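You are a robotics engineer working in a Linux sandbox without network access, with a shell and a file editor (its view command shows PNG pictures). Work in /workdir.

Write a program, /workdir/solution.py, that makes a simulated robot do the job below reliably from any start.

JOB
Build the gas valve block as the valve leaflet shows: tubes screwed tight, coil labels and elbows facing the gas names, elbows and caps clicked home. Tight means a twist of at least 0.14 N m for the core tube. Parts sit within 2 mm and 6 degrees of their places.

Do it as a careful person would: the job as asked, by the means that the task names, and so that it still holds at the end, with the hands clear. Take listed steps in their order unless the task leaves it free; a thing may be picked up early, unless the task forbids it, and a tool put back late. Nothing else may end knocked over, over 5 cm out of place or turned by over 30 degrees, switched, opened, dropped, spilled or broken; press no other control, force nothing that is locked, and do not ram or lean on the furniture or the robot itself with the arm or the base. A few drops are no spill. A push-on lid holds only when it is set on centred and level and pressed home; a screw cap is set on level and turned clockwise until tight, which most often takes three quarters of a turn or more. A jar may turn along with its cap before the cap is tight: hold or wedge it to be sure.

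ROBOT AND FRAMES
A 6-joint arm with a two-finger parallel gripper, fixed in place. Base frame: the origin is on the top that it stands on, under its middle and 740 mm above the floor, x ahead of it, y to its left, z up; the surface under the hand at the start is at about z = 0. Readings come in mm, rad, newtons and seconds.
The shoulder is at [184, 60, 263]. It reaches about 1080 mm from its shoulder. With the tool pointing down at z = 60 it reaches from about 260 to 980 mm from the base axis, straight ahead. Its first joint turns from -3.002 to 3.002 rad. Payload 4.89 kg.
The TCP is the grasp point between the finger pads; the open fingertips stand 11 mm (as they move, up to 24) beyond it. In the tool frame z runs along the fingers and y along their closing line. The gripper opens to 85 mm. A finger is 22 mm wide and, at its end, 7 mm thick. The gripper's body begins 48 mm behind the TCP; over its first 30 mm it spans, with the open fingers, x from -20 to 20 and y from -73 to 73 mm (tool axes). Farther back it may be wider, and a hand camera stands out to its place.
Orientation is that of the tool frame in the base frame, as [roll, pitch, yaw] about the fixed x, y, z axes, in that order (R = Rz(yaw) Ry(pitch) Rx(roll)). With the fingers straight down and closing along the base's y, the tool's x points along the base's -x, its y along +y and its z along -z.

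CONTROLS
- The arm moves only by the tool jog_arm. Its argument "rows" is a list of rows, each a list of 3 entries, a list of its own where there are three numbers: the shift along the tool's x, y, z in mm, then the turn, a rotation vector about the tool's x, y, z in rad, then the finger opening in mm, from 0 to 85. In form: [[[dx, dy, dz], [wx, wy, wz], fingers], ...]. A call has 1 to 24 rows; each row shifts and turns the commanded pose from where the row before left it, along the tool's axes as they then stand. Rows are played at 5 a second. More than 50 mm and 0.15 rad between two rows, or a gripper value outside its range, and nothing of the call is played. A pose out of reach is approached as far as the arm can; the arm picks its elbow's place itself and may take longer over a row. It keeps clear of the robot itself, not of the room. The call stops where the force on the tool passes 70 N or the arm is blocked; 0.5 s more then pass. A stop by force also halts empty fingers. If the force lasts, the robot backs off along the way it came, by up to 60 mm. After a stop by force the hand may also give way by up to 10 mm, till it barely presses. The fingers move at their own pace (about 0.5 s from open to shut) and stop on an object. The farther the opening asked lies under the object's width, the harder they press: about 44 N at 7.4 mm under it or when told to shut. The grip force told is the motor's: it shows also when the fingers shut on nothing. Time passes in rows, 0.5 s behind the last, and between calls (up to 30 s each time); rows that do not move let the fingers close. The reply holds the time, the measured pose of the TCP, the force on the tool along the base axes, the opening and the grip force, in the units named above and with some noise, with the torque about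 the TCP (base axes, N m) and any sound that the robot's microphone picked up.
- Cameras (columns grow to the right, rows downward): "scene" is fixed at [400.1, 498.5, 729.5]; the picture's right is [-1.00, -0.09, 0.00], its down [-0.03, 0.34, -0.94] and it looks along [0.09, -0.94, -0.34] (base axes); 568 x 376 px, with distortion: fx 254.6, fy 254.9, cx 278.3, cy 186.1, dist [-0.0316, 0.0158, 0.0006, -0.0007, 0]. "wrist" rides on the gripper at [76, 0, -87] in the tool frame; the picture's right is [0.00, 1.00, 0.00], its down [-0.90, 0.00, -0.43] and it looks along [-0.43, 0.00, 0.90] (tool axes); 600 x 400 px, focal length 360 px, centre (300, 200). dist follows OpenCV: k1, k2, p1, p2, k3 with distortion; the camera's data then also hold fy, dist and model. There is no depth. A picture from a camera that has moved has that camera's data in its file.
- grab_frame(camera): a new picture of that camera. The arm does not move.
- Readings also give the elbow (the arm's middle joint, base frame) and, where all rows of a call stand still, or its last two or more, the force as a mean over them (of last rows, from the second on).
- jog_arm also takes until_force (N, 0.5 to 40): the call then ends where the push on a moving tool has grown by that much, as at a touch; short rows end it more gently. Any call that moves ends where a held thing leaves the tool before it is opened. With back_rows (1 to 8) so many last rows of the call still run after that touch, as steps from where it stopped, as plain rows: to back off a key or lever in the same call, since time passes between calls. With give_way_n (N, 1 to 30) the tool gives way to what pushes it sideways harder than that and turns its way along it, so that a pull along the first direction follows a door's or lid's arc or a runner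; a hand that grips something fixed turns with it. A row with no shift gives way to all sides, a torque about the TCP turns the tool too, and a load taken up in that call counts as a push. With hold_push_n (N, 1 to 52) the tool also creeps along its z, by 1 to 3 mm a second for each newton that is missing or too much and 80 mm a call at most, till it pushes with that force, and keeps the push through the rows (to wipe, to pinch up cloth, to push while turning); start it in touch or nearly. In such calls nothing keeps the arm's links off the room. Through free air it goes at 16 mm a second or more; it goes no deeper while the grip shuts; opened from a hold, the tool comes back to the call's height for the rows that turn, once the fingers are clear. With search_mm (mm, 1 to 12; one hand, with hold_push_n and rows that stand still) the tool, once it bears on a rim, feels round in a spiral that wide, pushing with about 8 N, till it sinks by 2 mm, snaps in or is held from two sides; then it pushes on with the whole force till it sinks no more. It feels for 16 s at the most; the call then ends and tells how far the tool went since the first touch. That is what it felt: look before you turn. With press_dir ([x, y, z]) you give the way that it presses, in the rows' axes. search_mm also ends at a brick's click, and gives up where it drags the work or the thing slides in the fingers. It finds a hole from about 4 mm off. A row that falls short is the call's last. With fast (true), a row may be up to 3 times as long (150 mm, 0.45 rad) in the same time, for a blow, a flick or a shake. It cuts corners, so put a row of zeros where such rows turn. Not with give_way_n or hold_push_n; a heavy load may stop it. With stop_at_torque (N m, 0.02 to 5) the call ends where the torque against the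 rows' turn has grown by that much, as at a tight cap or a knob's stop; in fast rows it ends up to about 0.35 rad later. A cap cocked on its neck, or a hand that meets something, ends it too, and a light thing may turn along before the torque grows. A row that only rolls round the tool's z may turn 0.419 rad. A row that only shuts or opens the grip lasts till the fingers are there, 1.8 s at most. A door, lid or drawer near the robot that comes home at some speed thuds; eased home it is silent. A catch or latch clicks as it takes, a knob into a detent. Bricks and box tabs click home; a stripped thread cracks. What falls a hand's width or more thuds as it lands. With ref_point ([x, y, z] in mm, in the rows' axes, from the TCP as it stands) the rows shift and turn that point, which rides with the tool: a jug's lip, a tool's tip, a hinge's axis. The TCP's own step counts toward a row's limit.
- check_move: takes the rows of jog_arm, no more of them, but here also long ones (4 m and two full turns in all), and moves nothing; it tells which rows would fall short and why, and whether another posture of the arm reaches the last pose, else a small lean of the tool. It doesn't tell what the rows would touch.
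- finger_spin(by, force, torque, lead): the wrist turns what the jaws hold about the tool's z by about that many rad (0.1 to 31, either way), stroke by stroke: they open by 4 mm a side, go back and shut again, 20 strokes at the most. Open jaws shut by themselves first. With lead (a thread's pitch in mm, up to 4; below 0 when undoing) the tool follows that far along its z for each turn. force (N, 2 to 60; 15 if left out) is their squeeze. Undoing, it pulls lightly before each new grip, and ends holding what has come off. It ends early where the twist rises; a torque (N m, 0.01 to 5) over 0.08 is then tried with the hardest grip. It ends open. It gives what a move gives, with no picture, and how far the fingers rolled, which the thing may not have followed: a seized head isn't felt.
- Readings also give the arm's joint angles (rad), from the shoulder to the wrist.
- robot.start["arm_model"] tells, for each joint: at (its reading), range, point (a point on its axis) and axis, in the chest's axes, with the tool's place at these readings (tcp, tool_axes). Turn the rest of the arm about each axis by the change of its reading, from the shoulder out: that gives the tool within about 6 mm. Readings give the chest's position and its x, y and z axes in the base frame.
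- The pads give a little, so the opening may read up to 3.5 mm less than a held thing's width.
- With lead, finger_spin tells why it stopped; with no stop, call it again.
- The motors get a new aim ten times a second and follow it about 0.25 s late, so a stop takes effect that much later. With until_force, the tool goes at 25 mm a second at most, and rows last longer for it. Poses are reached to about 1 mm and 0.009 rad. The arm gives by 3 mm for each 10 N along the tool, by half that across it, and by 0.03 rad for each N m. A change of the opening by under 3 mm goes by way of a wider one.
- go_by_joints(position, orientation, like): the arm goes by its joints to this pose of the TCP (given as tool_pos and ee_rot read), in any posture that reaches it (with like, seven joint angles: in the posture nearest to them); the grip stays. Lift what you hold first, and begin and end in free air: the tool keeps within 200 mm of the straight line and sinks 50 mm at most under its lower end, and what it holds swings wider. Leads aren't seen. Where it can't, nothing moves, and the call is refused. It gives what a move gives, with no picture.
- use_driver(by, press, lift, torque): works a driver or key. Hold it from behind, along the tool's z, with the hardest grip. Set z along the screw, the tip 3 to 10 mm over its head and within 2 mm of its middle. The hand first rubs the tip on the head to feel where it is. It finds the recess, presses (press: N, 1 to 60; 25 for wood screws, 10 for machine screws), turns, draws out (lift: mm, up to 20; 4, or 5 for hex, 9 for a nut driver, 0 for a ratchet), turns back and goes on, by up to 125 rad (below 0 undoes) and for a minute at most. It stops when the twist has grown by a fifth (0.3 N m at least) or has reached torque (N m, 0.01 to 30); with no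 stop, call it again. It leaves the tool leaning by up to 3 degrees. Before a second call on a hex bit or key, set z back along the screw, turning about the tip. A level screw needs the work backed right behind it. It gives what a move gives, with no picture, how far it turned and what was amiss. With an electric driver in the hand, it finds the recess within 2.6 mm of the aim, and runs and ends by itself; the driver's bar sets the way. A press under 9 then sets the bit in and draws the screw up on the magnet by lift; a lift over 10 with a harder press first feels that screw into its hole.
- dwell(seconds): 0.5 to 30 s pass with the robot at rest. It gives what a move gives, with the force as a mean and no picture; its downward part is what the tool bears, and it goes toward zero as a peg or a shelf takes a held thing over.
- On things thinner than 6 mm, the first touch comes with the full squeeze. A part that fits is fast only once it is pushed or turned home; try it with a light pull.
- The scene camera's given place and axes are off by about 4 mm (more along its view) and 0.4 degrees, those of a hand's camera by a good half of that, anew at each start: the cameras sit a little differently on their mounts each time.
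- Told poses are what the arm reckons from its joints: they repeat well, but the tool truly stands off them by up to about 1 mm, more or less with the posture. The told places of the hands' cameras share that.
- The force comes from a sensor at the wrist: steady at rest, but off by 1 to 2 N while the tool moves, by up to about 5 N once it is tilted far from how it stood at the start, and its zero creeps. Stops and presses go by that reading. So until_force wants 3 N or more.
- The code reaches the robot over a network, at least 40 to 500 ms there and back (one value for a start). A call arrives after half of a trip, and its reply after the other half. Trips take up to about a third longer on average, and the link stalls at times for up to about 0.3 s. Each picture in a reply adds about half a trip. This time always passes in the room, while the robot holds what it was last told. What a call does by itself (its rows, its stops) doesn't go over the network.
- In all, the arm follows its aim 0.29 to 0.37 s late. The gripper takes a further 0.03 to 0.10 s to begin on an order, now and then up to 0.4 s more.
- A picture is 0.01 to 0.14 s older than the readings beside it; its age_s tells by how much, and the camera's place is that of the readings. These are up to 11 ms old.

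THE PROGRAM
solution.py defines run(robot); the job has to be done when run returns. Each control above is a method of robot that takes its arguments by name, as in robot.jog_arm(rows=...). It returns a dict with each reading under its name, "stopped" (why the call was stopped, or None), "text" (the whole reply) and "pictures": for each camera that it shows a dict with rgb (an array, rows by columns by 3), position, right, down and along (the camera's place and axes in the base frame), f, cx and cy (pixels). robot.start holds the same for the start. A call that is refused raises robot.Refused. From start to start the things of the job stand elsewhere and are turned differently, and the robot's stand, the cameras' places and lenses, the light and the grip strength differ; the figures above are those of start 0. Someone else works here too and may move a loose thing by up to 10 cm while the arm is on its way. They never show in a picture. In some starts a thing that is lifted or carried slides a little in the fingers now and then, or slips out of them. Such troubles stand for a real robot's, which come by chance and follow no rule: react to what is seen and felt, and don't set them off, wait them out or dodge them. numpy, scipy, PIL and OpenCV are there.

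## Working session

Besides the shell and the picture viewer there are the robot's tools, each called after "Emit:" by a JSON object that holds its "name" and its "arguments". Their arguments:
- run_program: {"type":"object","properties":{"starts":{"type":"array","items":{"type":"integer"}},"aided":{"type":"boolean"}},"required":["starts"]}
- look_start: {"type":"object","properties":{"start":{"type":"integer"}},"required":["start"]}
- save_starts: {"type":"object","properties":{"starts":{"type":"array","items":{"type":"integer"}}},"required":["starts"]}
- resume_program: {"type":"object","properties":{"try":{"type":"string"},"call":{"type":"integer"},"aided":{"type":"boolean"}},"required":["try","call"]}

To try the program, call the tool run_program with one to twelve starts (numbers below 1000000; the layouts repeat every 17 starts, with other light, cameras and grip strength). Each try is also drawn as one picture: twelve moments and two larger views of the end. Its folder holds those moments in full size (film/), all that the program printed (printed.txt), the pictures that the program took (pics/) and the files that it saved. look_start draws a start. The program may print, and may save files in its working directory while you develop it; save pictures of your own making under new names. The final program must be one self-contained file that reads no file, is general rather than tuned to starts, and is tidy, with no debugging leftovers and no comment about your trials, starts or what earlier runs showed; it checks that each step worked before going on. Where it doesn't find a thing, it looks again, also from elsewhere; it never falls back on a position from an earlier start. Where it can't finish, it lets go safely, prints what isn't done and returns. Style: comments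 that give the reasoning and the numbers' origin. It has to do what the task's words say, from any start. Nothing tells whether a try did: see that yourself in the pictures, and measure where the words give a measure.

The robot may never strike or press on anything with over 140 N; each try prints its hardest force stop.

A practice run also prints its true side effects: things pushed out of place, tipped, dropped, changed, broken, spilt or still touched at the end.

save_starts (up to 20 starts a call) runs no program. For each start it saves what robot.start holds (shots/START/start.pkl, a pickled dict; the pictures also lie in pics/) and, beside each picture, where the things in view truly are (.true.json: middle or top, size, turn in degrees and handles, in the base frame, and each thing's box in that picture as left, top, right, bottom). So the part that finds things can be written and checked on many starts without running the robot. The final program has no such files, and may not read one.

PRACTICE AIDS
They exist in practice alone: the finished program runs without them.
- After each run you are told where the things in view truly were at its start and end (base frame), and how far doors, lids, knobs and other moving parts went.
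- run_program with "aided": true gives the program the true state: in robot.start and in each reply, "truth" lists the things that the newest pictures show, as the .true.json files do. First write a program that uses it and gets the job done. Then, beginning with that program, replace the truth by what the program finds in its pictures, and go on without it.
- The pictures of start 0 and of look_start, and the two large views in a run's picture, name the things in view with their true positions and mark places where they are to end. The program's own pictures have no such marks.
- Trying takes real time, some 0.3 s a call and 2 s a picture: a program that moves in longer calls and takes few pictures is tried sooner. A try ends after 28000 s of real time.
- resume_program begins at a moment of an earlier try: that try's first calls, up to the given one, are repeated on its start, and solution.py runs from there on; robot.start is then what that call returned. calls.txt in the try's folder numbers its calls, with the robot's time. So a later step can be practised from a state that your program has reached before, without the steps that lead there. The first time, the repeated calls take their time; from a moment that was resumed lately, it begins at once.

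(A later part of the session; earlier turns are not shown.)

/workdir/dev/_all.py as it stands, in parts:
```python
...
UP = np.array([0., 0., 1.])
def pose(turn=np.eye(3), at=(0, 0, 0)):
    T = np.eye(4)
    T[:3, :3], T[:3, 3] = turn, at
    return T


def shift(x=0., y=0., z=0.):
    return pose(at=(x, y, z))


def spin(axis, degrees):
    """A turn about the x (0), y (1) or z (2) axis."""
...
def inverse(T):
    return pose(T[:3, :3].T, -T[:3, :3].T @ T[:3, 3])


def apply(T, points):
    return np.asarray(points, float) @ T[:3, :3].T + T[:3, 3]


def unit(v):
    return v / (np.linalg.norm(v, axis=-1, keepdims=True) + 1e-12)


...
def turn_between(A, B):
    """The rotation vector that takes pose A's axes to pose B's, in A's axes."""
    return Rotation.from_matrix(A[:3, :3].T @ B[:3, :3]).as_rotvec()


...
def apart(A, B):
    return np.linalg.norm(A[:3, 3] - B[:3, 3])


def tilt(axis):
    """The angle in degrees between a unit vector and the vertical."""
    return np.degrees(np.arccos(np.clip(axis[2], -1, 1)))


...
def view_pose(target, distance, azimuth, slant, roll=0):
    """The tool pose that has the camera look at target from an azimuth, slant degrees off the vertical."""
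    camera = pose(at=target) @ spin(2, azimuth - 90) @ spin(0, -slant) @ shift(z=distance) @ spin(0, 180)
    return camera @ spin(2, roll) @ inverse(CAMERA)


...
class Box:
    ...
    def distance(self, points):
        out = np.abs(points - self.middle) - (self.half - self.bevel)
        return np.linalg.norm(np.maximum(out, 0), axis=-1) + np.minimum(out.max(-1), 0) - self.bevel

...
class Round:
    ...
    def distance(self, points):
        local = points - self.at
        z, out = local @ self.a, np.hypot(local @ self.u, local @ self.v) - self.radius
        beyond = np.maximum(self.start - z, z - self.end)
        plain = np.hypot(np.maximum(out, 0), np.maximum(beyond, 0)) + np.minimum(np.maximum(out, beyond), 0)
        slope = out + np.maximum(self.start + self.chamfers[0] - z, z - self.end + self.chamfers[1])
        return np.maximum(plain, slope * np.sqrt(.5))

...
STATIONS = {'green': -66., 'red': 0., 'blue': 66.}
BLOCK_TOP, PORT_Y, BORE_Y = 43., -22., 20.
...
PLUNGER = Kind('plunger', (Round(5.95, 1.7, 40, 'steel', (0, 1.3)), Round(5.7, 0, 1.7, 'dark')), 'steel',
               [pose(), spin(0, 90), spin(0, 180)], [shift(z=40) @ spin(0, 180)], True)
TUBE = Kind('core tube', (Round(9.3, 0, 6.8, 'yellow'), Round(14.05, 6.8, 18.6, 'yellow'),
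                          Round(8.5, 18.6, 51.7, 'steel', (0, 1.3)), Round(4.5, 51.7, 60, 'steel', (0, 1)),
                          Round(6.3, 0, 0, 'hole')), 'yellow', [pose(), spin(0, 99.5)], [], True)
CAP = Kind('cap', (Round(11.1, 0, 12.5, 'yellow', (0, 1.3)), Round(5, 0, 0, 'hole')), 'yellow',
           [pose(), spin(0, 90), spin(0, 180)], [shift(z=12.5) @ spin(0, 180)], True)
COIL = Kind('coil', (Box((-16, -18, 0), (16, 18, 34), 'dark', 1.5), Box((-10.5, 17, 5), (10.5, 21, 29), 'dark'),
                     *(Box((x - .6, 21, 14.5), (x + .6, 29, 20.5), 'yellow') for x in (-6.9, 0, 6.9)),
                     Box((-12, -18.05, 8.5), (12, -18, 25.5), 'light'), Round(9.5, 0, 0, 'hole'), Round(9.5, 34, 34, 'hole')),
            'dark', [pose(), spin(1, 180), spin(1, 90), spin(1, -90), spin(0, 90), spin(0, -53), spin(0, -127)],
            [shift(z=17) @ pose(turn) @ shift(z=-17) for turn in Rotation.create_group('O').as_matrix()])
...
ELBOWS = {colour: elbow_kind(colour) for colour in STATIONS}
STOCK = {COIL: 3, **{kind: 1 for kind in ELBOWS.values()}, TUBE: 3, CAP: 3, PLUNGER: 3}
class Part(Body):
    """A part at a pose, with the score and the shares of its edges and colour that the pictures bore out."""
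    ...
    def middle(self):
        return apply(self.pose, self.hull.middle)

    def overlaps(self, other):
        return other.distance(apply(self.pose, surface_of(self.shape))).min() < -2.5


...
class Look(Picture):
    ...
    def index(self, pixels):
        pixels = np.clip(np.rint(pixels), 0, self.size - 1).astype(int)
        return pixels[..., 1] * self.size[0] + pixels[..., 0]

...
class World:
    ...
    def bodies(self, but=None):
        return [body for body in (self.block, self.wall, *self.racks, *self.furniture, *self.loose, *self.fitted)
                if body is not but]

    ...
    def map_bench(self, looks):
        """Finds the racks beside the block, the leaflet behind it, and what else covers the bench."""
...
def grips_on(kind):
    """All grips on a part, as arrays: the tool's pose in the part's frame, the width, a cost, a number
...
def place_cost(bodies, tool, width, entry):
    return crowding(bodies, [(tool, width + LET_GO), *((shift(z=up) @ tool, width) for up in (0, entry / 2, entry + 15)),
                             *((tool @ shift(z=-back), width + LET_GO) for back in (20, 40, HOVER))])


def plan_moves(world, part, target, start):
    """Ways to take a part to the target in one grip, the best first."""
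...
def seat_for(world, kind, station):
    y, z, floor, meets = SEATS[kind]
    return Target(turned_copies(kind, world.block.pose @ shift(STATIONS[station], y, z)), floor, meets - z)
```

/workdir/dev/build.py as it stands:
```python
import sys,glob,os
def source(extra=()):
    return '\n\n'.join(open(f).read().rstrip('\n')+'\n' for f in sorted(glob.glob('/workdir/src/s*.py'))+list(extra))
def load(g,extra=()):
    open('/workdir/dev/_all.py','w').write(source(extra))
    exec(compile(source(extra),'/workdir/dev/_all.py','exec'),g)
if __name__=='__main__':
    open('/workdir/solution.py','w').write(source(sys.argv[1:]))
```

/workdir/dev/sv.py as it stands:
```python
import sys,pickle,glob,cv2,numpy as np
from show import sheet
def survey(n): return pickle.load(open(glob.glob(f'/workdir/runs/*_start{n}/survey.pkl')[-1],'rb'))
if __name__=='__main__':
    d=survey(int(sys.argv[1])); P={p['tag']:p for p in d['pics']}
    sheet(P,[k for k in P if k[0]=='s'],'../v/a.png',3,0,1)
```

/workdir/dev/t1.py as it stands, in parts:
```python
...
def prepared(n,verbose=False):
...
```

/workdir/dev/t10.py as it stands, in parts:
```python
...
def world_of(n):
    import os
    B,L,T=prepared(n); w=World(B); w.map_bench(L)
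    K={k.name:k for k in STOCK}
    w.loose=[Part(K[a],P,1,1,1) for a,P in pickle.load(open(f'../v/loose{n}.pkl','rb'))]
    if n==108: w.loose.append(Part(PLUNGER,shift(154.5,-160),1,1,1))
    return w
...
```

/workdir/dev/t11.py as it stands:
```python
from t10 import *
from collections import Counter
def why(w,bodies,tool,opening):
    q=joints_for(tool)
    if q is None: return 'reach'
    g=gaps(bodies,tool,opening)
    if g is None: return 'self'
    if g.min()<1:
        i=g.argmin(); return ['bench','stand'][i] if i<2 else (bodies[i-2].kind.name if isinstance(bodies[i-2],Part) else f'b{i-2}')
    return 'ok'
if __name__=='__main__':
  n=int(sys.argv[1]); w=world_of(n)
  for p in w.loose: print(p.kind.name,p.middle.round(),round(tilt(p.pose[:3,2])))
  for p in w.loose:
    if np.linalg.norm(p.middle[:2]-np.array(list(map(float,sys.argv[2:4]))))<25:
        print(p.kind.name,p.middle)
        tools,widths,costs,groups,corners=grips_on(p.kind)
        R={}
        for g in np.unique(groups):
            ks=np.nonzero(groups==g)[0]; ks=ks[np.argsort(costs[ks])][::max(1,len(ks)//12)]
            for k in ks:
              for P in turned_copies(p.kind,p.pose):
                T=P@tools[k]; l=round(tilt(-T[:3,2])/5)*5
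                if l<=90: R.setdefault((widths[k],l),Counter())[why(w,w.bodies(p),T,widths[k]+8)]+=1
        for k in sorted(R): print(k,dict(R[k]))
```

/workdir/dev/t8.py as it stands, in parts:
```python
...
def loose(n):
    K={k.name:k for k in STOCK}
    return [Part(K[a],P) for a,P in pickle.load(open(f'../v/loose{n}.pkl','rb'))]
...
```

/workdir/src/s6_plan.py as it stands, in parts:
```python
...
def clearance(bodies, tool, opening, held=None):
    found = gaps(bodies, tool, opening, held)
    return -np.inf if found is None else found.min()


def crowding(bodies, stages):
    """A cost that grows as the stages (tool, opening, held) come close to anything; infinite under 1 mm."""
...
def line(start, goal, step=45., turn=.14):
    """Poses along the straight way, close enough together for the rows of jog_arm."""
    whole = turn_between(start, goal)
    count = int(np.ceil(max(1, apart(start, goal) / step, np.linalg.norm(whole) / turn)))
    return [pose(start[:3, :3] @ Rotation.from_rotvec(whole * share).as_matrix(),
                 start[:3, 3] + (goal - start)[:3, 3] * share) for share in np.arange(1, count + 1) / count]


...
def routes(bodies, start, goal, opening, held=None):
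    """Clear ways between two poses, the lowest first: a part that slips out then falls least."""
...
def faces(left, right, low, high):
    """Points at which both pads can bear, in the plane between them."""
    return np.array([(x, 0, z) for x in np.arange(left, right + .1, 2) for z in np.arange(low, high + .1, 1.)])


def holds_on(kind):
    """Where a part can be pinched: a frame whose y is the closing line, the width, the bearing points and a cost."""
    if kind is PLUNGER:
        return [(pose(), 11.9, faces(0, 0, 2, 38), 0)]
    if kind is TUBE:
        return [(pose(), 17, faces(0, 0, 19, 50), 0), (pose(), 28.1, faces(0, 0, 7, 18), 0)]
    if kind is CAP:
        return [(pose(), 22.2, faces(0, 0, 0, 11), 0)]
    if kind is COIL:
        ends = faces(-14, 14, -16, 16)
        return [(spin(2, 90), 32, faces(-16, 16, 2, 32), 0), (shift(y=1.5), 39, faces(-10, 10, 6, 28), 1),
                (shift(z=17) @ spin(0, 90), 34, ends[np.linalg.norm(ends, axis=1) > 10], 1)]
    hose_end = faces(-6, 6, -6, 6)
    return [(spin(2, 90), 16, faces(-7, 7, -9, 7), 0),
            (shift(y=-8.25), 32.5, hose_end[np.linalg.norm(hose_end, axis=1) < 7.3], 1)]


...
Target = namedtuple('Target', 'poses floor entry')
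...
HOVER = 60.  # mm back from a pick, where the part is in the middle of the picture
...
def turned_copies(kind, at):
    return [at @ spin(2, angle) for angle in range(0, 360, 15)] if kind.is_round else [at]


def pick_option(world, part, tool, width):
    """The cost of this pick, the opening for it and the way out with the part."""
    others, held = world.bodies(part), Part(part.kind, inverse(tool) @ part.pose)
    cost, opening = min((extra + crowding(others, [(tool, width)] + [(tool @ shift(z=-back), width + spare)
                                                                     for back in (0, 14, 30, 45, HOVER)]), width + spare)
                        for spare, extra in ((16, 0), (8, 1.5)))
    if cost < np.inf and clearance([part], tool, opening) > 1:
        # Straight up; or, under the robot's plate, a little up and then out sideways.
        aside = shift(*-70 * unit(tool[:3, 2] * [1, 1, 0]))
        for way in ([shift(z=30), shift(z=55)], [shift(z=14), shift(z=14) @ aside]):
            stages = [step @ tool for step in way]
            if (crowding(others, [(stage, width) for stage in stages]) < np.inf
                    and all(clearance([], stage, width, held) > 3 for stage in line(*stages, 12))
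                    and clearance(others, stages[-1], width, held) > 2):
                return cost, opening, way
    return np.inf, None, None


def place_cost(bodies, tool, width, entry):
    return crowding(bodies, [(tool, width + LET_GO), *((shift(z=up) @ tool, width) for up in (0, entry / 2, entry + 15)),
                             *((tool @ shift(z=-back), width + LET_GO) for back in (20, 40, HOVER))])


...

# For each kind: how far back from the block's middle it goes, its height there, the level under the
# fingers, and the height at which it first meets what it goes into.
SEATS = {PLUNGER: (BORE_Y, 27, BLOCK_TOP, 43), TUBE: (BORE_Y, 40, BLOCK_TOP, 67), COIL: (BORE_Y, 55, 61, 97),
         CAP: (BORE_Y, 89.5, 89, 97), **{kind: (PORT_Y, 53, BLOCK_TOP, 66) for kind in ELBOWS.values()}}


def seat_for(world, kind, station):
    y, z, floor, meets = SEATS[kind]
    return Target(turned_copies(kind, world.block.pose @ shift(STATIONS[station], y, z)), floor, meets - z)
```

```bash
cd /workdir/dev && export OMP_NUM_THREADS=1 && cat > t12.py <<'E'
from t11 import *
import t1
n=int(sys.argv[1]); w=world_of(n)
p=min(w.loose,key=lambda p:np.linalg.norm(p.middle[:2]-np.array(list(map(float,sys.argv[2:4])))))
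st=sys.argv[4]
if p.kind is not PLUNGER:
    w.loose=[x for x in w.loose if x.kind not in (PLUNGER,TUBE)]
    for s in STATIONS: w.fitted.append(Part(TUBE,seat_for(w,TUBE,s).poses[0]@shift(z=-3)))
po,pc=t1.pick_option,t1.place_cost
def a(world,part,tool,width):
    r=po(world,part,tool,width); print('pick',round(tilt(-tool[:3,2])),tool[:3,2].round(1),tool[:3,0].round(1),round(tool[2,3]),r[0],r[1],[why(w,w.bodies(p),tool@shift(z=-b),width+8) for b in (0,14,30,45,60)]); return r
def b(bodies,tool,width,entry):
    r=pc(bodies,tool,width,entry); print('   place',round(tilt(-tool[:3,2])),r,why(w,bodies,tool,width+8)); return r
t1.pick_option,t1.place_cost=a,b
now=w.block.pose@view_pose((0,0,43),300,-90,25)
print(len(plan_moves(w,p,seat_for(w,p.kind,st),now)))
E
python t12.py 102 860 -174 red | head -40;  python t12.py 108 154 -160 red | grep -v "'stand', 'stand'\|self', 'self" | head -60
```

```text
pick 22 [-0.4 -0.  -0.9] [-0.9 -0.1  0.4] 44 inf None ['ok', 'reach', 'reach', 'reach', 'reach']
pick 22 [-0.4 -0.  -0.9] [ 0.9  0.1 -0.4] 44 inf None ['ok', 'reach', 'reach', 'reach', 'reach']
pick 7 [-0.1 -0.  -1. ] [ 1.   0.1 -0.1] 46 0.0006710441507803699 32.0 ['ok', 'ok', 'ok', 'ok', 'ok']
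   place 30 inf core tube
pick 7 [-0.1 -0.  -1. ] [-1.  -0.1  0.1] 46 0.0006710441507803699 32.0 ['ok', 'ok', 'ok', 'ok', 'ok']
   place 30 inf core tube
pick 7 [-0.1 -0.  -1. ] [ 1.   0.1 -0.1] 47 0.0 32.0 ['ok', 'ok', 'ok', 'ok', 'ok']
   place 30 inf core tube
pick 7 [-0.1 -0.  -1. ] [-1.  -0.1  0.1] 47 0.0 32.0 ['ok', 'ok', 'ok', 'ok', 'ok']
   place 30 inf core tube
pick 7 [-0.1 -0.  -1. ] [ 1.   0.1 -0.1] 49 0.0 32.0 ['ok', 'ok', 'ok', 'ok', 'ok']
   place 30 inf ok
pick 7 [-0.1 -0.  -1. ] [-1.  -0.1  0.1] 49 0.0 32.0 ['ok', 'ok', 'ok', 'ok', 'ok']
   place 30 inf ok
pick 8 [ 0.1  0.  -1. ] [1.  0.1 0.1] 45 0.008911947339031279 32.0 ['ok', 'ok', 'ok', 'ok', 'ok']
   place 45 inf core tube
pick 8 [ 0.1  0.  -1. ] [-1.  -0.1 -0.1] 45 0.008911947339031279 32.0 ['ok', 'ok', 'ok', 'ok', 'ok']
   place 45 inf core tube
pick 8 [ 0.1  0.  -1. ] [-1.  -0.1 -0.1] 46 0.0 32.0 ['ok', 'ok', 'ok', 'ok', 'ok']
   place 45 inf core tube
pick 8 [ 0.1  0.  -1. ] [1.  0.1 0.1] 46 0.0 32.0 ['ok', 'ok', 'ok', 'ok', 'ok']
   place 45 inf core tube
pick 8 [ 0.1  0.  -1. ] [1.  0.1 0.1] 47 0.0 32.0 ['ok', 'ok', 'ok', 'ok', 'ok']
   place 45 inf core tube
pick 8 [ 0.1  0.  -1. ] [-1.  -0.1 -0.1] 47 0.0 32.0 ['ok', 'ok', 'ok', 'ok', 'ok']
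   place 45 inf core tube
pick 23 [ 0.4  0.  -0.9] [0.9 0.1 0.4] 41 0.07514176238589537 32.0 ['ok', 'ok', 'ok', 'ok', 'ok']
   place 60 inf b4
pick 23 [ 0.4  0.  -0.9] [-0.9 -0.1 -0.4] 41 0.07514176238589537 32.0 ['ok', 'ok', 'ok', 'ok', 'ok']
   place 60 inf b4
pick 23 [ 0.4  0.  -0.9] [-0.9 -0.1 -0.4] 43 0.05127652379608305 32.0 ['ok', 'ok', 'ok', 'ok', 'ok']
   place 60 inf b4
pick 23 [ 0.4  0.  -0.9] [0.9 0.1 0.4] 43 0.05127652379608305 32.0 ['ok', 'ok', 'ok', 'ok', 'ok']
   place 60 inf b4
pick 23 [ 0.4  0.  -0.9] [0.9 0.1 0.4] 43 0.042159884017145544 32.0 ['ok', 'ok', 'ok', 'ok', 'ok']
   place 60 inf b4
pick 23 [ 0.4  0.  -0.9] [-0.9 -0.1 -0.4] 43 0.042159884017145544 32.0 ['ok', 'ok', 'ok', 'ok', 'ok']
   place 60 inf b4
0
pick 30 [-0.5  0.1 -0.9] [ 0.8 -0.2 -0.5] 47 inf None ['self', 'stand', 'ok', 'ok', 'ok']
pick 30 [-0.5  0.1 -0.9] [-0.8  0.2  0.5] 47 inf None ['self', 'stand', 'ok', 'ok', 'ok']
pick 30 [-0.5  0.1 -0.9] [ 0.8 -0.2 -0.5] 49 inf None ['self', 'stand', 'ok', 'ok', 'ok']
pick 30 [-0.5  0.1 -0.9] [-0.8  0.2  0.5] 49 inf None ['self', 'stand', 'ok', 'ok', 'ok']
pick 30 [-0.5  0.1 -0.9] [ 0.8 -0.2 -0.5] 50 inf None ['self', 'stand', 'ok', 'ok', 'ok']
pick 30 [-0.5  0.1 -0.9] [-0.8  0.2  0.5] 50 inf None ['self', 'stand', 'ok', 'ok', 'ok']
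pick 45 [-0.7 -0.2 -0.7] [-0.7 -0.2  0.7] 46 inf None ['self', 'ok', 'ok', 'ok', 'ok']
pick 45 [-0.7  0.  -0.7] [-0.7  0.   0.7] 46 inf None ['ok', 'ok', 'ok', 'ok', 'ok']
pick 45 [-0.7  0.2 -0.7] [-0.7  0.2  0.7] 46 inf None ['stand', 'ok', 'ok', 'ok', 'ok']
pick 45 [-0.7 -0.2 -0.7] [ 0.7  0.2 -0.7] 46 inf None ['self', 'ok', 'ok', 'ok', 'ok']
pick 45 [-0.7  0.  -0.7] [ 0.7 -0.  -0.7] 46 inf None ['b2', 'ok', 'ok', 'ok', 'ok']
pick 45 [-0.7  0.2 -0.7] [ 0.7 -0.2 -0.7] 46 inf None ['stand', 'ok', 'ok', 'ok', 'ok']
pick 45 [-0.7 -0.2 -0.7] [-0.7 -0.2  0.7] 47 inf None ['self', 'ok', 'ok', 'ok', 'ok']
pick 45 [-0.7  0.  -0.7] [-0.7  0.   0.7] 47 inf None ['ok', 'ok', 'ok', 'ok', 'ok']
pick 45 [-0.7  0.2 -0.7] [-0.7  0.2  0.7] 47 inf None ['stand', 'ok', 'ok', 'ok', 'ok']
pick 45 [-0.7 -0.2 -0.7] [ 0.7  0.2 -0.7] 47 inf None ['self', 'ok', 'ok', 'ok', 'ok']
pick 45 [-0.7  0.  -0.7] [ 0.7 -0.  -0.7] 47 inf None ['b2', 'ok', 'ok', 'ok', 'ok']
pick 45 [-0.7  0.2 -0.7] [ 0.7 -0.2 -0.7] 47 inf None ['stand', 'ok', 'ok', 'ok', 'ok']
pick 45 [-0.7 -0.2 -0.7] [-0.7 -0.2  0.7] 48 inf None ['stand', 'ok', 'ok', 'ok', 'ok']
pick 45 [-0.7  0.  -0.7] [-0.7  0.   0.7] 48 inf None ['ok', 'ok', 'ok', 'ok', 'ok']
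pick 45 [-0.7  0.2 -0.7] [-0.7  0.2  0.7] 48 inf None ['stand', 'ok', 'ok', 'ok', 'ok']
pick 45 [-0.7 -0.2 -0.7] [ 0.7  0.2 -0.7] 48 inf None ['stand', 'ok', 'ok', 'ok', 'ok']
pick 45 [-0.7  0.  -0.7] [ 0.7 -0.  -0.7] 48 inf None ['ok', 'ok', 'ok', 'ok', 'ok']
pick 45 [-0.7  0.2 -0.7] [ 0.7 -0.2 -0.7] 48 inf None ['stand', 'ok', 'ok', 'ok', 'ok']
pick 60 [-0.8 -0.4 -0.5] [ 0.4  0.2 -0.9] 41 inf None ['bench', 'b2', 'b2', 'b2', 'b2']
pick 60 [-0.8 -0.2 -0.5] [ 0.5  0.1 -0.9] 41 inf None ['bench', 'b2', 'b2', 'b2', 'b2']
pick 60 [-0.9  0.  -0.5] [ 0.5 -0.  -0.9] 41 inf None ['bench', 'b2', 'b2', 'b2', 'b2']
pick 60 [-0.8  0.2 -0.5] [ 0.5 -0.1 -0.9] 41 inf None ['bench', 'b2', 'b2', 'b2', 'b2']
pick 60 [-0.8  0.4 -0.5] [ 0.4 -0.2 -0.9] 41 inf None ['bench', 'b2', 'b2', 'b2', 'b2']
pick 60 [-0.6  0.6 -0.5] [ 0.4 -0.4 -0.9] 41 inf None ['bench', 'b2', 'b0', 'b0', 'b0']
pick 60 [-0.8 -0.4 -0.5] [ 0.4  0.2 -0.9] 42 inf None ['bench', 'b2', 'b2', 'b2', 'b2']
pick 60 [-0.8 -0.2 -0.5] [ 0.5  0.1 -0.9] 42 inf None ['bench', 'b2', 'b2', 'b2', 'b2']
pick 60 [-0.9  0.  -0.5] [ 0.5 -0.  -0.9] 42 inf None ['bench', 'b2', 'b2', 'b2', 'b2']
pick 60 [-0.8  0.2 -0.5] [ 0.5 -0.1 -0.9] 42 inf None ['bench', 'b2', 'b2', 'b2', 'b2']
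pick 60 [-0.8  0.4 -0.5] [ 0.4 -0.2 -0.9] 42 inf None ['bench', 'b2', 'b2', 'b2', 'b2']
pick 60 [-0.6  0.6 -0.5] [ 0.4 -0.4 -0.9] 42 inf None ['bench', 'b2', 'b0', 'b0', 'b0']
pick 60 [-0.9  0.  -0.5] [-0.5  0.   0.9] 41 inf None ['ok', 'ok', 'ok', 'ok', 'ok']
pick 60 [-0.8  0.2 -0.5] [-0.5  0.1  0.9] 41 inf None ['ok', 'ok', 'ok', 'ok', 'ok']
pick 60 [-0.7  0.4 -0.5] [-0.4  0.3  0.9] 41 inf None ['stand', 'ok', 'ok', 'ok', 'ok']
pick 60 [-0.9  0.  -0.5] [-0.5  0.   0.9] 42 inf None ['ok', 'ok', 'ok', 'ok', 'ok']
pick 60 [-0.8  0.2 -0.5] [-0.5  0.1  0.9] 42 inf None ['ok', 'ok', 'ok', 'ok', 'ok']
pick 60 [-0.7  0.4 -0.5] [-0.4  0.3  0.9] 42 inf None ['stand', 'ok', 'ok', 'ok', 'ok']
pick 60 [-0.8 -0.4 -0.5] [ 0.4  0.2 -0.9] 43 inf None ['bench', 'b2', 'b2', 'b2', 'b2']
pick 60 [-0.8 -0.2 -0.5] [ 0.5  0.1 -0.9] 43 inf None ['b2', 'b2', 'b2', 'b2', 'b2']
pick 60 [-0.9  0.  -0.5] [ 0.5 -0.  -0.9] 43 inf None ['b2', 'b2', 'b2', 'b2', 'b2']
pick 60 [-0.8  0.2 -0.5] [ 0.5 -0.1 -0.9] 43 inf None ['b2', 'b2', 'b2', 'b2', 'b2']
pick 60 [-0.8  0.4 -0.5] [ 0.4 -0.2 -0.9] 43 inf None ['b2', 'b2', 'b2', 'b2', 'b2']
pick 60 [-0.6  0.6 -0.5] [ 0.4 -0.4 -0.9] 43 inf None ['bench', 'b2', 'b0', 'b0', 'b0']
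pick 60 [-0.9  0.  -0.5] [-0.5  0.   0.9] 45 inf None ['ok', 'ok', 'ok', 'ok', 'ok']
pick 60 [-0.8  0.2 -0.5] [-0.5  0.1  0.9] 45 inf None ['ok', 'ok', 'ok', 'ok', 'ok']
pick 60 [-0.7  0.4 -0.5] [-0.4  0.3  0.9] 45 inf None ['stand', 'ok', 'ok', 'ok', 'ok']
0
```

```bash
cd /workdir && export OMP_NUM_THREADS=1 && python - <<'E'
import re
s=open('src/s6_plan.py').read()
old=s[s.index("def pick_option"):s.index("def place_cost")]
new='''def ways_out(tool):
    """Straight up; or, from under the robot's plate, a little up, out sideways and then up."""
    yield [shift(z=30), shift(z=55)]
    for far in (20, 45, 70):
        aside = shift(*-far * unit(tool[:3, 2] * [1, 1, 0]))
        yield [shift(z=14), shift(z=14) @ aside, shift(z=55) @ aside]


def pick_option(world, part, tool, width):
    """The cost of this pick, the opening for it and the way out with the part."""
    others, held = world.bodies(part), Part(part.kind, inverse(tool) @ part.pose)
    cost, opening = min((extra + crowding(others, [(tool, width)] + [(tool @ shift(z=-back), width + spare)
                                                                     for back in (0, 14, 30, 45, HOVER)]), width + spare)
                        for spare, extra in ((16, 0), (8, 1.5)))
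    if cost < np.inf and clearance([part], tool, opening) > 1:
        for way in ways_out(tool):
            stages = [step @ tool for step in way]
            if (clearance(others, stages[0], width) > 1
                    and all(clearance([], stage, width, held) > 3 for a, b in zip(stages, stages[1:]) for stage in line(a, b, 12))
                    and all(clearance(others, stage, width, held) > 2 for stage in stages[1:])):
                return cost, opening, way
    return np.inf, None, None


'''
s=s.replace(old,new)
s=s[:s.index("# For each kind: how far back")]
s+='''# For each kind: how far back from the block's middle it goes, its height there, the level under the
# fingers, and the height at which it first meets what it goes into.
SEATS = {PLUNGER: (BORE_Y, 27, BLOCK_TOP, 43), TUBE: (BORE_Y, 40, BLOCK_TOP, 67), COIL: (BORE_Y, 55, 61, 97),
         CAP: (BORE_Y, 89.5, 89, 97), **{kind: (PORT_Y, 53, BLOCK_TOP, 66) for kind in ELBOWS.values()}}
PERCH = 4.  # mm by which an elbow stands higher till it is clicked home


def seat_for(world, kind, station):
    y, z, floor, meets = SEATS[kind]
    return Target(turned_copies(kind, world.block.pose @ shift(STATIONS[station], y, z)), floor, meets - z)


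def is_in(part, target):
    """Whether the part is in the target's hole or on its pin, however deep and however turned."""
    x, y, z = (inverse(target.poses[0]) @ part.pose)[:3, 3]
    return np.hypot(x, y) < 3 and z < target.entry - 3 and tilt(part.pose[:3, 2]) < 8


def swivel(world, part, move):
    """The way from the pick to the place by turning the part in its hole; None if that is not clear."""
    grip = inverse(part.pose) @ move.pick
    yaw = np.degrees(turn_between(part.pose, move.place @ inverse(grip))[2])
    path = [part.pose @ spin(2, angle) @ grip for angle in np.linspace(0, yaw, 2 + int(abs(yaw) / 6))[1:]]
    return path if all(clearance(world.bodies(part), tool, move.width) > 2 for tool in path) else None


def direct_moves(world, part, seat, start):
    """The moves that take a part to its seat. One that is in it already is better turned than taken out."""
    moves = plan_moves(world, part, seat, start)
    if is_in(part, seat):
        moves = [move._replace(cost=move.cost + 5 * (swivel(world, part, move) is None)) for move in moves]
    return sorted(moves, key=lambda move: move.cost)


def by_the_port(world, part, seat, start):
    """An elbow that cannot go straight home is stood in its port, turned as need be, and gripped anew."""
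    turns, found = [seat.poses[0] @ shift(z=PERCH) @ spin(2, yaw) for yaw in range(0, 360, 15)], []
    turns = [at for at in turns if not any(Part(part.kind, at).overlaps(other) for other in world.fitted)]
    lying = part.pose
    while turns and len(found) < 4:
        moves = plan_moves(world, part, Target(turns, seat.floor, seat.entry - PERCH), start)
        if not moves:
            break
        part.pose = moves[0].place @ inverse(moves[0].pick) @ lying
        turns = [at for at in turns if not np.allclose(at, part.pose, atol=.01)]
        found += [(moves[0].cost + then.cost, moves[0], Target([part.pose], seat.floor, seat.entry - PERCH))
                  for then in direct_moves(world, part, seat, moves[0].place)[:1]]
        part.pose = lying
    return [(move, target) for _, move, target in sorted(found, key=lambda entry: entry[0])]


def free_spot(world):
    """A place on the bench in front of the block with room around it, about 560 mm from the robot's axis,
    where the hand can lean every way."""
    points = apply(world.block.pose, [(x, y, 0) for x in range(-400, 401, 20) for y in range(-300, -119, 20)])
    room = np.min([body.distance(points + 3 * UP) for body in world.bodies()], 0)
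    return points[np.argmax(np.minimum(room, 130) - .15 * np.abs(np.hypot(*points.T[:2]) - 560))]


def on_the_bench(world, part, start):
    """Moves that set a part down in the open, as near to upright as one grip can turn it."""
    spot = shift(*free_spot(world))
    for rest in sorted(part.kind.rests, key=lambda rest: -rest[2, 2]):
        if tilt(rest[:3, 2]) < tilt(part.pose[:3, 2]) + 10:
            target = Target([spot @ spin(2, yaw) @ rest for yaw in range(0, 360, 30)], 0., 0.)
            yield from ((move, target) for move in plan_moves(world, part, target, start)[:2])


def plans(world, kind, seat, start):
    """What could be done next to fill a seat, as (part, move, target), the best first."""
    parts = sorted((part for part in world.loose if part.kind is kind), key=lambda part: apart(part.pose, seat.poses[0]))
    parts = [part for part in parts if is_in(part, seat)] or parts
    options = []
    for part in parts:
        options += [(part, move, seat) for move in direct_moves(world, part, seat, start)[:3]]
        if options and options[-1][1].cost < 4:
            break
    yield from sorted(options, key=lambda option: option[1].cost)
    for part in parts:
        if kind in ELBOWS.values():
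            yield from ((part, *option) for option in by_the_port(world, part, seat, start))
        yield from ((part, *option) for option in on_the_bench(world, part, start))
    # Last, a neighbour that may be in the fingers' way is set aside.
    for other in world.loose:
        if other.kind is not kind and any(np.linalg.norm(other.middle - part.middle) < 70 for part in parts):
            yield from ((other, *option) for option in on_the_bench(world, other, start))
'''
open('src/s6_plan.py','w').write(s)
E
cat > dev/t10.py <<'E'
from t1 import *
np.set_printoptions(legacy='1.25')
def world_of(n):
    import os
    B,L,T=prepared(n); w=World(B); w.map_bench(L)
    K={k.name:k for k in STOCK}
    w.loose=[Part(K[a],P,1,1,1) for a,P in pickle.load(open(f'../v/loose{n}.pkl','rb'))]
    if n==108: w.loose.append(Part(PLUNGER,shift(154.5,-160),1,1,1))
    return w
if __name__=='__main__':
  for n in map(int,sys.argv[1:]):
    w=world_of(n); now=w.block.pose@view_pose((0,0,43),300,-90,25); out=[]; t0=time.time()
    for kinds in ([PLUNGER]*3,[TUBE]*3,list(ELBOWS.values()),[COIL]*3,[CAP]*3):
        for kind,st in zip(kinds,STATIONS):
          seat=seat_for(w,kind,st)
          for k in range(4):
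            o=next(plans(w,kind,seat,now),None)
            if not o:
                p=[p for p in w.loose if p.kind is kind][0]; out.append(f'\n   NONE {kind.name} tilt {tilt(p.pose[:3,2]):.0f} {p.middle.round()} {apply(inverse(w.block.pose),p.middle).round()}\n'); break
            p,m,tg=o
            r1=next(routes(w.bodies(),now,m.pick@shift(z=-HOVER),m.opening),None)
            held=Part(p.kind,inverse(m.pick)@p.pose); now=shift(z=tg.entry+15)@m.place
            sw=is_in(p,seat) and swivel(w,p,m)
            r2=sw or next(routes(w.bodies(p),m.way_out[-1]@m.pick,now,m.width,held),None); now=m.place@shift(z=-HOVER)
            p.pose=m.place@held.pose
            tag='' if tg is seat else f' PORT{np.degrees(turn_between(seat.poses[0],p.pose)[2]):.0f}' if tg.entry else ' BENCH'
            if m.cost>3.5 or tag or not(r1 and r2) or k: out.append(f"{p.kind.name[:4]}{tag} {m.cost:.1f} w{m.width:.0f}+{m.opening-m.width:.0f} l{tilt(-m.pick[:3,2]):.0f}/{tilt(-m.place[:3,2]):.0f}{' sw' if sw else ''}{' aside' if m.way_out[0][2,3]<20 else ''}{'' if r1 else ' NOROUTE1'}{'' if r2 else ' NOROUTE2'} |")
            if tg is seat: break
          w.loose.remove(p); w.fitted.append(Part(kind,seat.poses[0]@shift(z=-3*(kind is TUBE))))
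    print(n,round(time.time()-t0),'s',*out,flush=True)
E
cd dev; python t10.py 102 103 & (sleep 2; python t10.py 108 116); wait
```

```text
108 33 s plun 8.4 w12+16 l45/45 aside | plun 8.5 w12+16 l45/45 aside | gree BENCH 5.4 w32+16 l15/15 | gree BENCH 5.3 w32+16 l15/15 aside | gree BENCH 7.4 w32+16 l30/30 | gree BENCH 7.4 w32+16 l30/30 | red  BENCH 5.8 w32+16 l15/15 aside | red  BENCH 7.4 w32+16 l30/30 | red  BENCH 7.4 w32+16 l30/30 | red  BENCH 7.4 w32+16 l30/30 | blue BENCH 5.0 w16+16 l15/15 | blue PORT30 9.1 w16+16 l30/60 | blue 3.1 w16+16 l0/0 sw NOROUTE1 | cap 7.3 w22+16 l0/0 | cap 7.8 w22+16 l0/0 | cap 7.6 w22+16 l0/0 |
102 43 s core 11.2 w17+16 l40/60 | gree BENCH 5.8 w32+16 l0/0 | gree 12.3 w32+16 l45/45 | red  PORT-165 4.4 w16+16 l7/30 | red  8.3 w16+16 l0/0 | blue PORT60 11.3 w32+16 l45/45 NOROUTE2 | blue 4.5 w16+16 l15/15 sw | coil 4.9 w32+16 l30/30 | cap 7.3 w22+16 l0/0 | cap 7.4 w22+16 l0/0 | cap 7.8 w22+16 l0/0 |
116 20 s core 3.8 w17+16 l15/15 | core 5.2 w17+16 l30/30 | gree BENCH 4.1 w16+16 l16/15 | gree 10.2 w16+16 l45/45 | coil BENCH 2.3 w32+16 l0/0 | blue BENCH 10.9 w16+16 l53/53 | 
   NONE red elbow tilt 69 [316. 633.   8.] [-33.  77.   8.]
 blue 4.4 w16+16 l37/0 | cap 7.3 w22+16 l0/0 | cap 7.3 w22+16 l0/0 | cap 7.7 w22+16 l0/0 |
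103 19 s plun 3.8 w12+16 l15/15 | 
   NONE green elbow tilt 90 [425. 945.   8.] [-394.  138.    8.]
 red  BENCH 4.7 w32+16 l0/0 | red  15.4 w32+16 l60/30 | blue 4.6 w16+16 l37/0 | cap 7.3 w22+16 l0/0 | cap 8.1 w22+16 l0/0 | cap 9.0 w22+16 l15/15 |
```

```bash
cd /workdir/dev && export OMP_NUM_THREADS=1 && cat > t13.py <<'E'
from t11 import *
n=int(sys.argv[1]); w=world_of(n); st=sys.argv[2]; kind=ELBOWS[st]
w.loose=[x for x in w.loose if x.kind not in (PLUNGER,TUBE)]
for s in STATIONS: w.fitted.append(Part(TUBE,seat_for(w,TUBE,s).poses[0]@shift(z=-3)))
p=[x for x in w.loose if x.kind is kind][0]; print(p.middle,p.pose[2,:3],'block',w.block.pose[:3,3],w.block.pose[:3,0],'robot',apply(inverse(w.block.pose),(0,0,0)))
tools,widths,costs,groups,corners=grips_on(kind); seat=seat_for(w,kind,st)
at=seat.poses[0]@shift(z=PERCH)
for g in np.unique(groups):
    ks=np.nonzero(groups==g)[0]
    if widths[ks[0]]<20: continue
    T=p.pose@tools[ks[0]]; l1=tilt(-T[:3,2]); l2=tilt(-(at@tools[ks[0]])[:3,2])
    if l1>76 or l2>76: continue
    h1=(corners[ks]@p.pose[2]).min(1); h2=(corners[ks]@at[2]).min(1)-43
    ok=(h1>1.3)&(h2>1.3); 
    if not ok.any(): print(l1,l2,'no corners'); continue
    k=ks[ok][np.argmin(costs[ks][ok]+4/h1[ok]+4/h2[ok])]
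    print(round(l1),round(l2),'cam up at pick',T[2,0]>0,'cost',costs[k].round(1),'pick',pick_option(w,p,p.pose@tools[k],32.5)[0],why(w,w.bodies(p),p.pose@tools[k],40))
    print('     ',[(y,why(w,w.bodies(p),at@spin(2,y)@tools[k],40.5)[:4],round(place_cost(w.bodies(p),at@spin(2,y)@tools[k],32.5,9),1)) for y in range(0,360,15) if why(w,w.bodies(p),at@spin(2,y)@tools[k],40.5) not in('core tube','reach')])
E
python t13.py 108 green; python t13.py 103 green; python t13.py 103 red
```

```text
[ 140.99 -345.91    8.  ] [-1.  0.  0.] block [ 287.37 -400.41   -0.09] [-0. -1.  0.] robot [-400.34 -287.47    0.09]
15 75 cam up at pick True cost 4.2 pick inf self
      [(75, 'self', inf), (90, 'self', inf), (105, 'self', inf), (120, 'self', inf), (255, 'b4', inf), (270, 'b4', inf), (285, 'b4', inf), (300, 'self', inf)]
15 75 cam up at pick False cost 4.2 pick inf self
      [(75, 'self', inf), (90, 'self', inf), (105, 'self', inf), (120, 'self', inf), (135, 'ok', 0.9), (165, 'b0', inf), (180, 'b0', inf), (210, 'b0', inf), (225, 'b4', inf), (240, 'b4', inf), (255, 'b4', inf), (270, 'b4', inf), (285, 'self', inf), (300, 'self', inf)]
30 60 cam up at pick True cost 4.4 pick inf self
      [(75, 'self', inf), (90, 'self', inf), (105, 'self', inf), (120, 'self', inf), (135, 'ok', inf), (255, 'b4', inf), (270, 'b4', inf), (285, 'b4', inf), (330, 'self', inf), (345, 'self', inf)]
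30 60 cam up at pick False cost 4.4 pick inf self
      [(75, 'self', inf), (90, 'self', inf), (105, 'self', inf), (120, 'self', inf), (135, 'ok', inf), (255, 'b4', inf), (270, 'b4', inf), (285, 'self', inf), (300, 'self', inf), (330, 'self', inf), (345, 'self', inf)]
45 45 cam up at pick True cost 4.6 pick inf self
      [(75, 'self', inf), (90, 'self', inf), (105, 'self', inf), (120, 'self', inf), (135, 'ok', 1.2), (270, 'ok', inf)]
45 45 cam up at pick False cost 4.6 pick inf self
      [(75, 'self', inf), (90, 'self', inf), (105, 'self', inf), (120, 'self', inf), (135, 'ok', 1.2), (270, 'ok', inf), (285, 'self', inf)]
60 30 cam up at pick True cost 4.7 pick inf self
      [(75, 'self', inf), (90, 'ok', inf), (105, 'ok', 0.6), (120, 'ok', 0.7), (135, 'ok', 1.1), (270, 'ok', inf)]
60 30 cam up at pick False cost 4.7 pick inf self
      [(75, 'self', inf), (90, 'ok', inf), (105, 'ok', 0.6), (120, 'ok', 0.7), (135, 'ok', 1.1), (270, 'ok', inf)]
75 15 cam up at pick True cost 4.6 pick inf self
      [(15, 'ok', 2.7), (30, 'ok', 0.8), (45, 'ok', 0.6), (60, 'ok', 0.5), (75, 'ok', 0.5), (90, 'ok', 0.5), (105, 'ok', 0.6), (120, 'ok', 0.7), (135, 'ok', 1.2), (255, 'ok', 1.3), (270, 'ok', inf)]
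75 15 cam up at pick False cost 4.6 pick inf self
      [(30, 'ok', 0.8), (45, 'ok', 0.6), (60, 'ok', 0.5), (75, 'ok', 0.5), (90, 'ok', 0.5), (105, 'ok', 0.6), (120, 'ok', 0.7), (135, 'ok', 1.2), (255, 'ok', 1.3), (270, 'ok', inf)]
[425.28 945.03   8.  ] [-1.  0.  0.] block [287.26 550.87   0.04] [-0. -1.  0.] robot [ 551.12 -286.78   -0.04]
15 75 cam up at pick True cost 4.2 pick inf reach
      [(30, 'benc', inf), (45, 'benc', inf), (60, 'self', inf), (105, 'self', inf), (120, 'coil', inf), (135, 'benc', inf), (150, 'benc', inf), (165, 'benc', inf), (180, 'b3', inf), (195, 'b3', inf), (240, 'b4', inf), (255, 'b4', inf), (270, 'b4', inf)]
15 75 cam up at pick False cost 4.2 pick inf reach
      [(30, 'self', inf), (45, 'self', inf), (60, 'self', inf), (105, 'self', inf), (120, 'coil', inf), (180, 'b3', inf), (195, 'b3', inf), (240, 'b4', inf), (255, 'b4', inf), (270, 'b4', inf), (285, 'b4', inf)]
30 60 cam up at pick True cost 4.4 pick inf b4
      [(0, 'b2', inf), (15, 'b2', inf), (30, 'b2', inf), (45, 'b2', inf), (60, 'ok', 1.1), (75, 'ok', 0.6), (90, 'self', inf), (105, 'ok', 0.6), (120, 'coil', inf), (135, 'coil', inf), (150, 'coil', inf), (165, 'b0', inf), (180, 'b0', inf), (195, 'b0', inf), (210, 'b0', inf), (270, 'b4', inf), (285, 'b4', inf)]
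30 60 cam up at pick False cost 4.4 pick inf b4
      [(0, 'ok', inf), (15, 'ok', inf), (30, 'ok', 0.5), (45, 'self', inf), (60, 'self', inf), (75, 'ok', inf), (90, 'ok', inf), (105, 'ok', 0.5), (120, 'ok', 0.5), (135, 'ok', 0.9), (270, 'b4', inf), (285, 'b4', inf)]
45 45 cam up at pick True cost 4.6 pick inf b4
      [(0, 'ok', 1.1), (15, 'ok', 0.9), (30, 'ok', 0.9), (45, 'ok', 0.8), (60, 'ok', 0.8), (75, 'ok', 0.8), (90, 'ok', 0.8), (105, 'ok', 0.8), (120, 'ok', 0.9), (135, 'ok', 1.4), (270, 'ok', inf)]
45 45 cam up at pick False cost 4.6 pick inf b4
      [(0, 'ok', 1.1), (15, 'ok', 0.9), (30, 'ok', 0.9), (45, 'ok', 0.8), (60, 'self', inf), (75, 'ok', 0.8), (90, 'ok', 0.8), (105, 'ok', 0.8), (120, 'ok', 0.8), (135, 'ok', 1.2), (270, 'ok', inf)]
60 30 cam up at pick True cost 4.7 pick inf b4
      [(15, 'ok', 0.8), (30, 'ok', 0.7), (45, 'ok', 0.6), (60, 'ok', 0.6), (75, 'ok', 0.6), (90, 'ok', 0.6), (105, 'ok', 0.6), (120, 'ok', 0.7), (135, 'ok', 1.1), (270, 'ok', inf)]
60 30 cam up at pick False cost 4.7 pick inf b4
      [(15, 'ok', 0.8), (30, 'ok', 0.7), (45, 'ok', 0.6), (60, 'ok', 0.6), (75, 'ok', 0.6), (90, 'ok', 0.6), (105, 'ok', 0.6), (120, 'ok', 0.7), (135, 'ok', 1.1), (270, 'ok', inf)]
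75 15 cam up at pick True cost 4.6 pick inf bench
      [(15, 'ok', 2.7), (30, 'ok', 0.8), (45, 'ok', 0.6), (60, 'ok', 0.5), (75, 'ok', 0.5), (90, 'ok', 0.5), (105, 'ok', 0.6), (120, 'ok', 0.7), (135, 'ok', 1.2), (255, 'ok', 1.3), (270, 'ok', inf)]
75 15 cam up at pick False cost 4.6 pick inf bench
      [(15, 'ok', 2.7), (30, 'ok', 0.8), (45, 'ok', 0.6), (60, 'ok', 0.5), (75, 'ok', 0.5), (90, 'ok', 0.5), (105, 'ok', 0.6), (120, 'ok', 0.7), (135, 'ok', 1.2), (255, 'ok', 1.3), (270, 'ok', inf)]
[446.86 734.93   8.  ] [1. 0. 0.] block [287.26 550.87   0.04] [-0. -1.  0.] robot [ 551.12 -286.78   -0.04]
75 15 cam up at pick False cost 4.6 pick inf reach
      [(105, 'ok', 2.4), (225, 'ok', 1.2), (240, 'ok', 0.7), (255, 'ok', 0.6), (270, 'ok', 0.5), (285, 'ok', 0.5), (300, 'ok', 0.5), (315, 'ok', 0.6), (345, 'ok', 3.0)]
75 15 cam up at pick True cost 4.6 pick inf reach
      [(105, 'ok', 2.4), (225, 'ok', 1.2), (240, 'ok', 0.7), (255, 'ok', 0.6), (270, 'ok', 0.5), (285, 'ok', 0.5), (300, 'ok', 0.5), (315, 'ok', 0.6), (330, 'ok', 1.0), (345, 'ok', 3.0)]
60 30 cam up at pick False cost 4.7 pick inf b4
      [(225, 'ok', 1.1), (240, 'ok', 0.7), (255, 'ok', 0.6), (270, 'ok', 0.6), (285, 'ok', 0.6), (300, 'ok', 0.6), (315, 'ok', 0.6)]
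60 30 cam up at pick True cost 4.7 pick inf b4
      [(225, 'ok', 1.1), (240, 'ok', 0.7), (255, 'ok', 0.6), (270, 'ok', 0.6), (285, 'ok', 0.6), (300, 'ok', 0.6), (315, 'ok', 0.6), (330, 'ok', 1.0)]
45 45 cam up at pick False cost 4.6 pick inf b4
      [(225, 'ok', 1.2), (240, 'self', inf), (255, 'ok', 0.8), (270, 'ok', 0.8), (285, 'ok', 0.8), (300, 'ok', 0.8), (315, 'ok', 0.8)]
45 45 cam up at pick True cost 4.6 pick inf b4
      [(225, 'ok', 1.2), (240, 'ok', 0.8), (255, 'ok', 0.8), (270, 'ok', 0.8), (285, 'ok', 0.8), (300, 'ok', 0.8), (315, 'ok', 0.8), (330, 'ok', 1.2)]
30 60 cam up at pick False cost 4.1 pick inf b4
      [(90, 'b4', inf), (105, 'b4', inf), (225, 'self', inf), (240, 'self', inf), (255, 'ok', inf), (270, 'self', inf), (285, 'ok', 0.6), (300, 'ok', 0.6)]
30 60 cam up at pick True cost 4.1 pick inf b4
      [(90, 'b4', inf), (105, 'b4', inf), (225, 'ok', 1.0), (240, 'ok', 0.7), (255, 'ok', 0.7), (270, 'self', inf), (285, 'coil', inf), (300, 'coil', inf), (315, 'ok', 2.9), (330, 'ok', 1.4)]
15 75 cam up at pick False cost 4.2 pick inf b4
      [(0, 'b3', inf), (15, 'b3', inf), (60, 'b4', inf), (75, 'b4', inf), (90, 'b4', inf), (105, 'b4', inf), (120, 'b4', inf), (135, 'b4', inf), (225, 'self', inf), (240, 'self', inf), (285, 'self', inf), (300, 'benc', inf)]
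15 75 cam up at pick True cost 4.2 pick inf b4
      [(0, 'b3', inf), (15, 'b3', inf), (45, 'benc', inf), (60, 'b4', inf), (75, 'b4', inf), (90, 'b4', inf), (210, 'benc', inf), (225, 'benc', inf), (240, 'self', inf), (285, 'self', inf), (300, 'benc', inf), (315, 'benc', inf)]
```

```bash
cd /workdir && export OMP_NUM_THREADS=1 && python - <<'E'
s=open('src/s6_plan.py').read()
s=s.replace('''    hose_end = faces(-6, 6, -6, 6)
    return [(spin(2, 90), 16, faces(-7, 7, -9, 7), 0),
            (shift(y=-8.25), 32.5, hose_end[np.linalg.norm(hose_end, axis=1) < 7.3], 1)]
''','''    end = faces(-6, 6, -6, 6)
    return [(spin(2, 90), 16, faces(-7, 7, -9, 7), 0), (shift(y=-8.25), 32.5, end[np.linalg.norm(end, axis=1) < 7.3], 1),
            (shift(z=-7.5) @ spin(0, 90), 31, end[np.linalg.norm(end, axis=1) < 4.1], 2)]
''')
old=s[s.index("def on_the_bench"):s.index("def plans(")]
new='''def handy(world, part, at):
    """Whether there is room for the lean, 60 percent of the part's, with which it would be picked from this pose."""
    x, y, _ = at[:3, 2]
    tool = shift(*at[:2, 3], 35) @ spin(2, np.degrees(np.arctan2(y, x))) @ spin(1, 180 + .6 * min(90, tilt(at[:3, 2])))
    return clearance(world.bodies(part), tool, 40) > 8


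def on_the_bench(world, part, start):
    """Moves that set a part down in the open, as near to upright as one grip can turn it."""
    spot = shift(*free_spot(world))
    for rest in sorted(part.kind.rests, key=lambda rest: -rest[2, 2]):
        poses = [at for yaw in range(0, 360, 30) if handy(world, part, at := spot @ spin(2, yaw) @ rest)]
        if poses and tilt(rest[:3, 2]) < tilt(part.pose[:3, 2]) + 30:
            target = Target(poses, 0., 0.)
            yield from ((move, target) for move in plan_moves(world, part, target, start)[:2])


'''
s=s.replace(old,new)
open('src/s6_plan.py','w').write(s)
E
cd dev; python t10.py 102 103 & (sleep 2; python t10.py 108 116); wait
```

```text
102 44 s core 11.2 w17+16 l40/60 | gree BENCH 5.8 w32+16 l0/0 | gree 12.3 w32+16 l45/45 | red  PORT-165 4.4 w16+16 l7/30 | red  8.3 w16+16 l0/0 | blue PORT60 11.3 w32+16 l45/45 NOROUTE2 | blue 4.5 w16+16 l15/15 sw | coil 4.9 w32+16 l30/30 | cap 7.3 w22+16 l0/0 | cap 7.4 w22+16 l0/0 | cap 7.8 w22+16 l0/0 |
108 48 s plun 8.4 w12+16 l45/45 aside | plun 8.5 w12+16 l45/45 aside | gree BENCH 7.6 w32+16 l30/30 | gree PORT135 12.2 w32+16 l60/30 NOROUTE1 NOROUTE2 | gree 9.3 w16+16 l0/0 | red  BENCH 8.3 w32+16 l30/30 aside | red  PORT-45 11.8 w32+16 l60/30 NOROUTE2 | red  4.0 w16+16 l0/0 sw | blue BENCH 5.2 w16+16 l15/15 NOROUTE2 | blue PORT30 9.0 w16+16 l30/60 NOROUTE2 | blue 3.1 w16+16 l0/0 sw NOROUTE1 | cap 7.3 w22+16 l0/0 | cap 7.8 w22+16 l0/0 | cap 7.6 w22+16 l0/0 |
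103 17 s plun 3.8 w12+16 l15/15 | 
   NONE green elbow tilt 90 [425. 945.   8.] [-394.  138.    8.]
 red  BENCH 4.7 w32+16 l0/0 | red  15.4 w32+16 l60/30 | blue 4.6 w16+16 l37/0 | cap 7.3 w22+16 l0/0 | cap 8.1 w22+16 l0/0 | cap 9.0 w22+16 l15/15 |
116 21 s core 3.8 w17+16 l15/15 | core 5.2 w17+16 l30/30 | gree BENCH 4.1 w16+16 l16/15 | gree 10.2 w16+16 l45/45 | coil BENCH 2.3 w32+16 l0/0 | blue BENCH 10.9 w16+16 l53/53 | red  BENCH 6.7 w32+16 l26/0 | red  PORT-45 10.9 w32+16 l45/45 | blue 4.5 w16+16 l37/0 | cap 7.3 w22+16 l0/0 | cap 7.3 w22+16 l0/0 | cap 7.7 w22+16 l0/0 |
```

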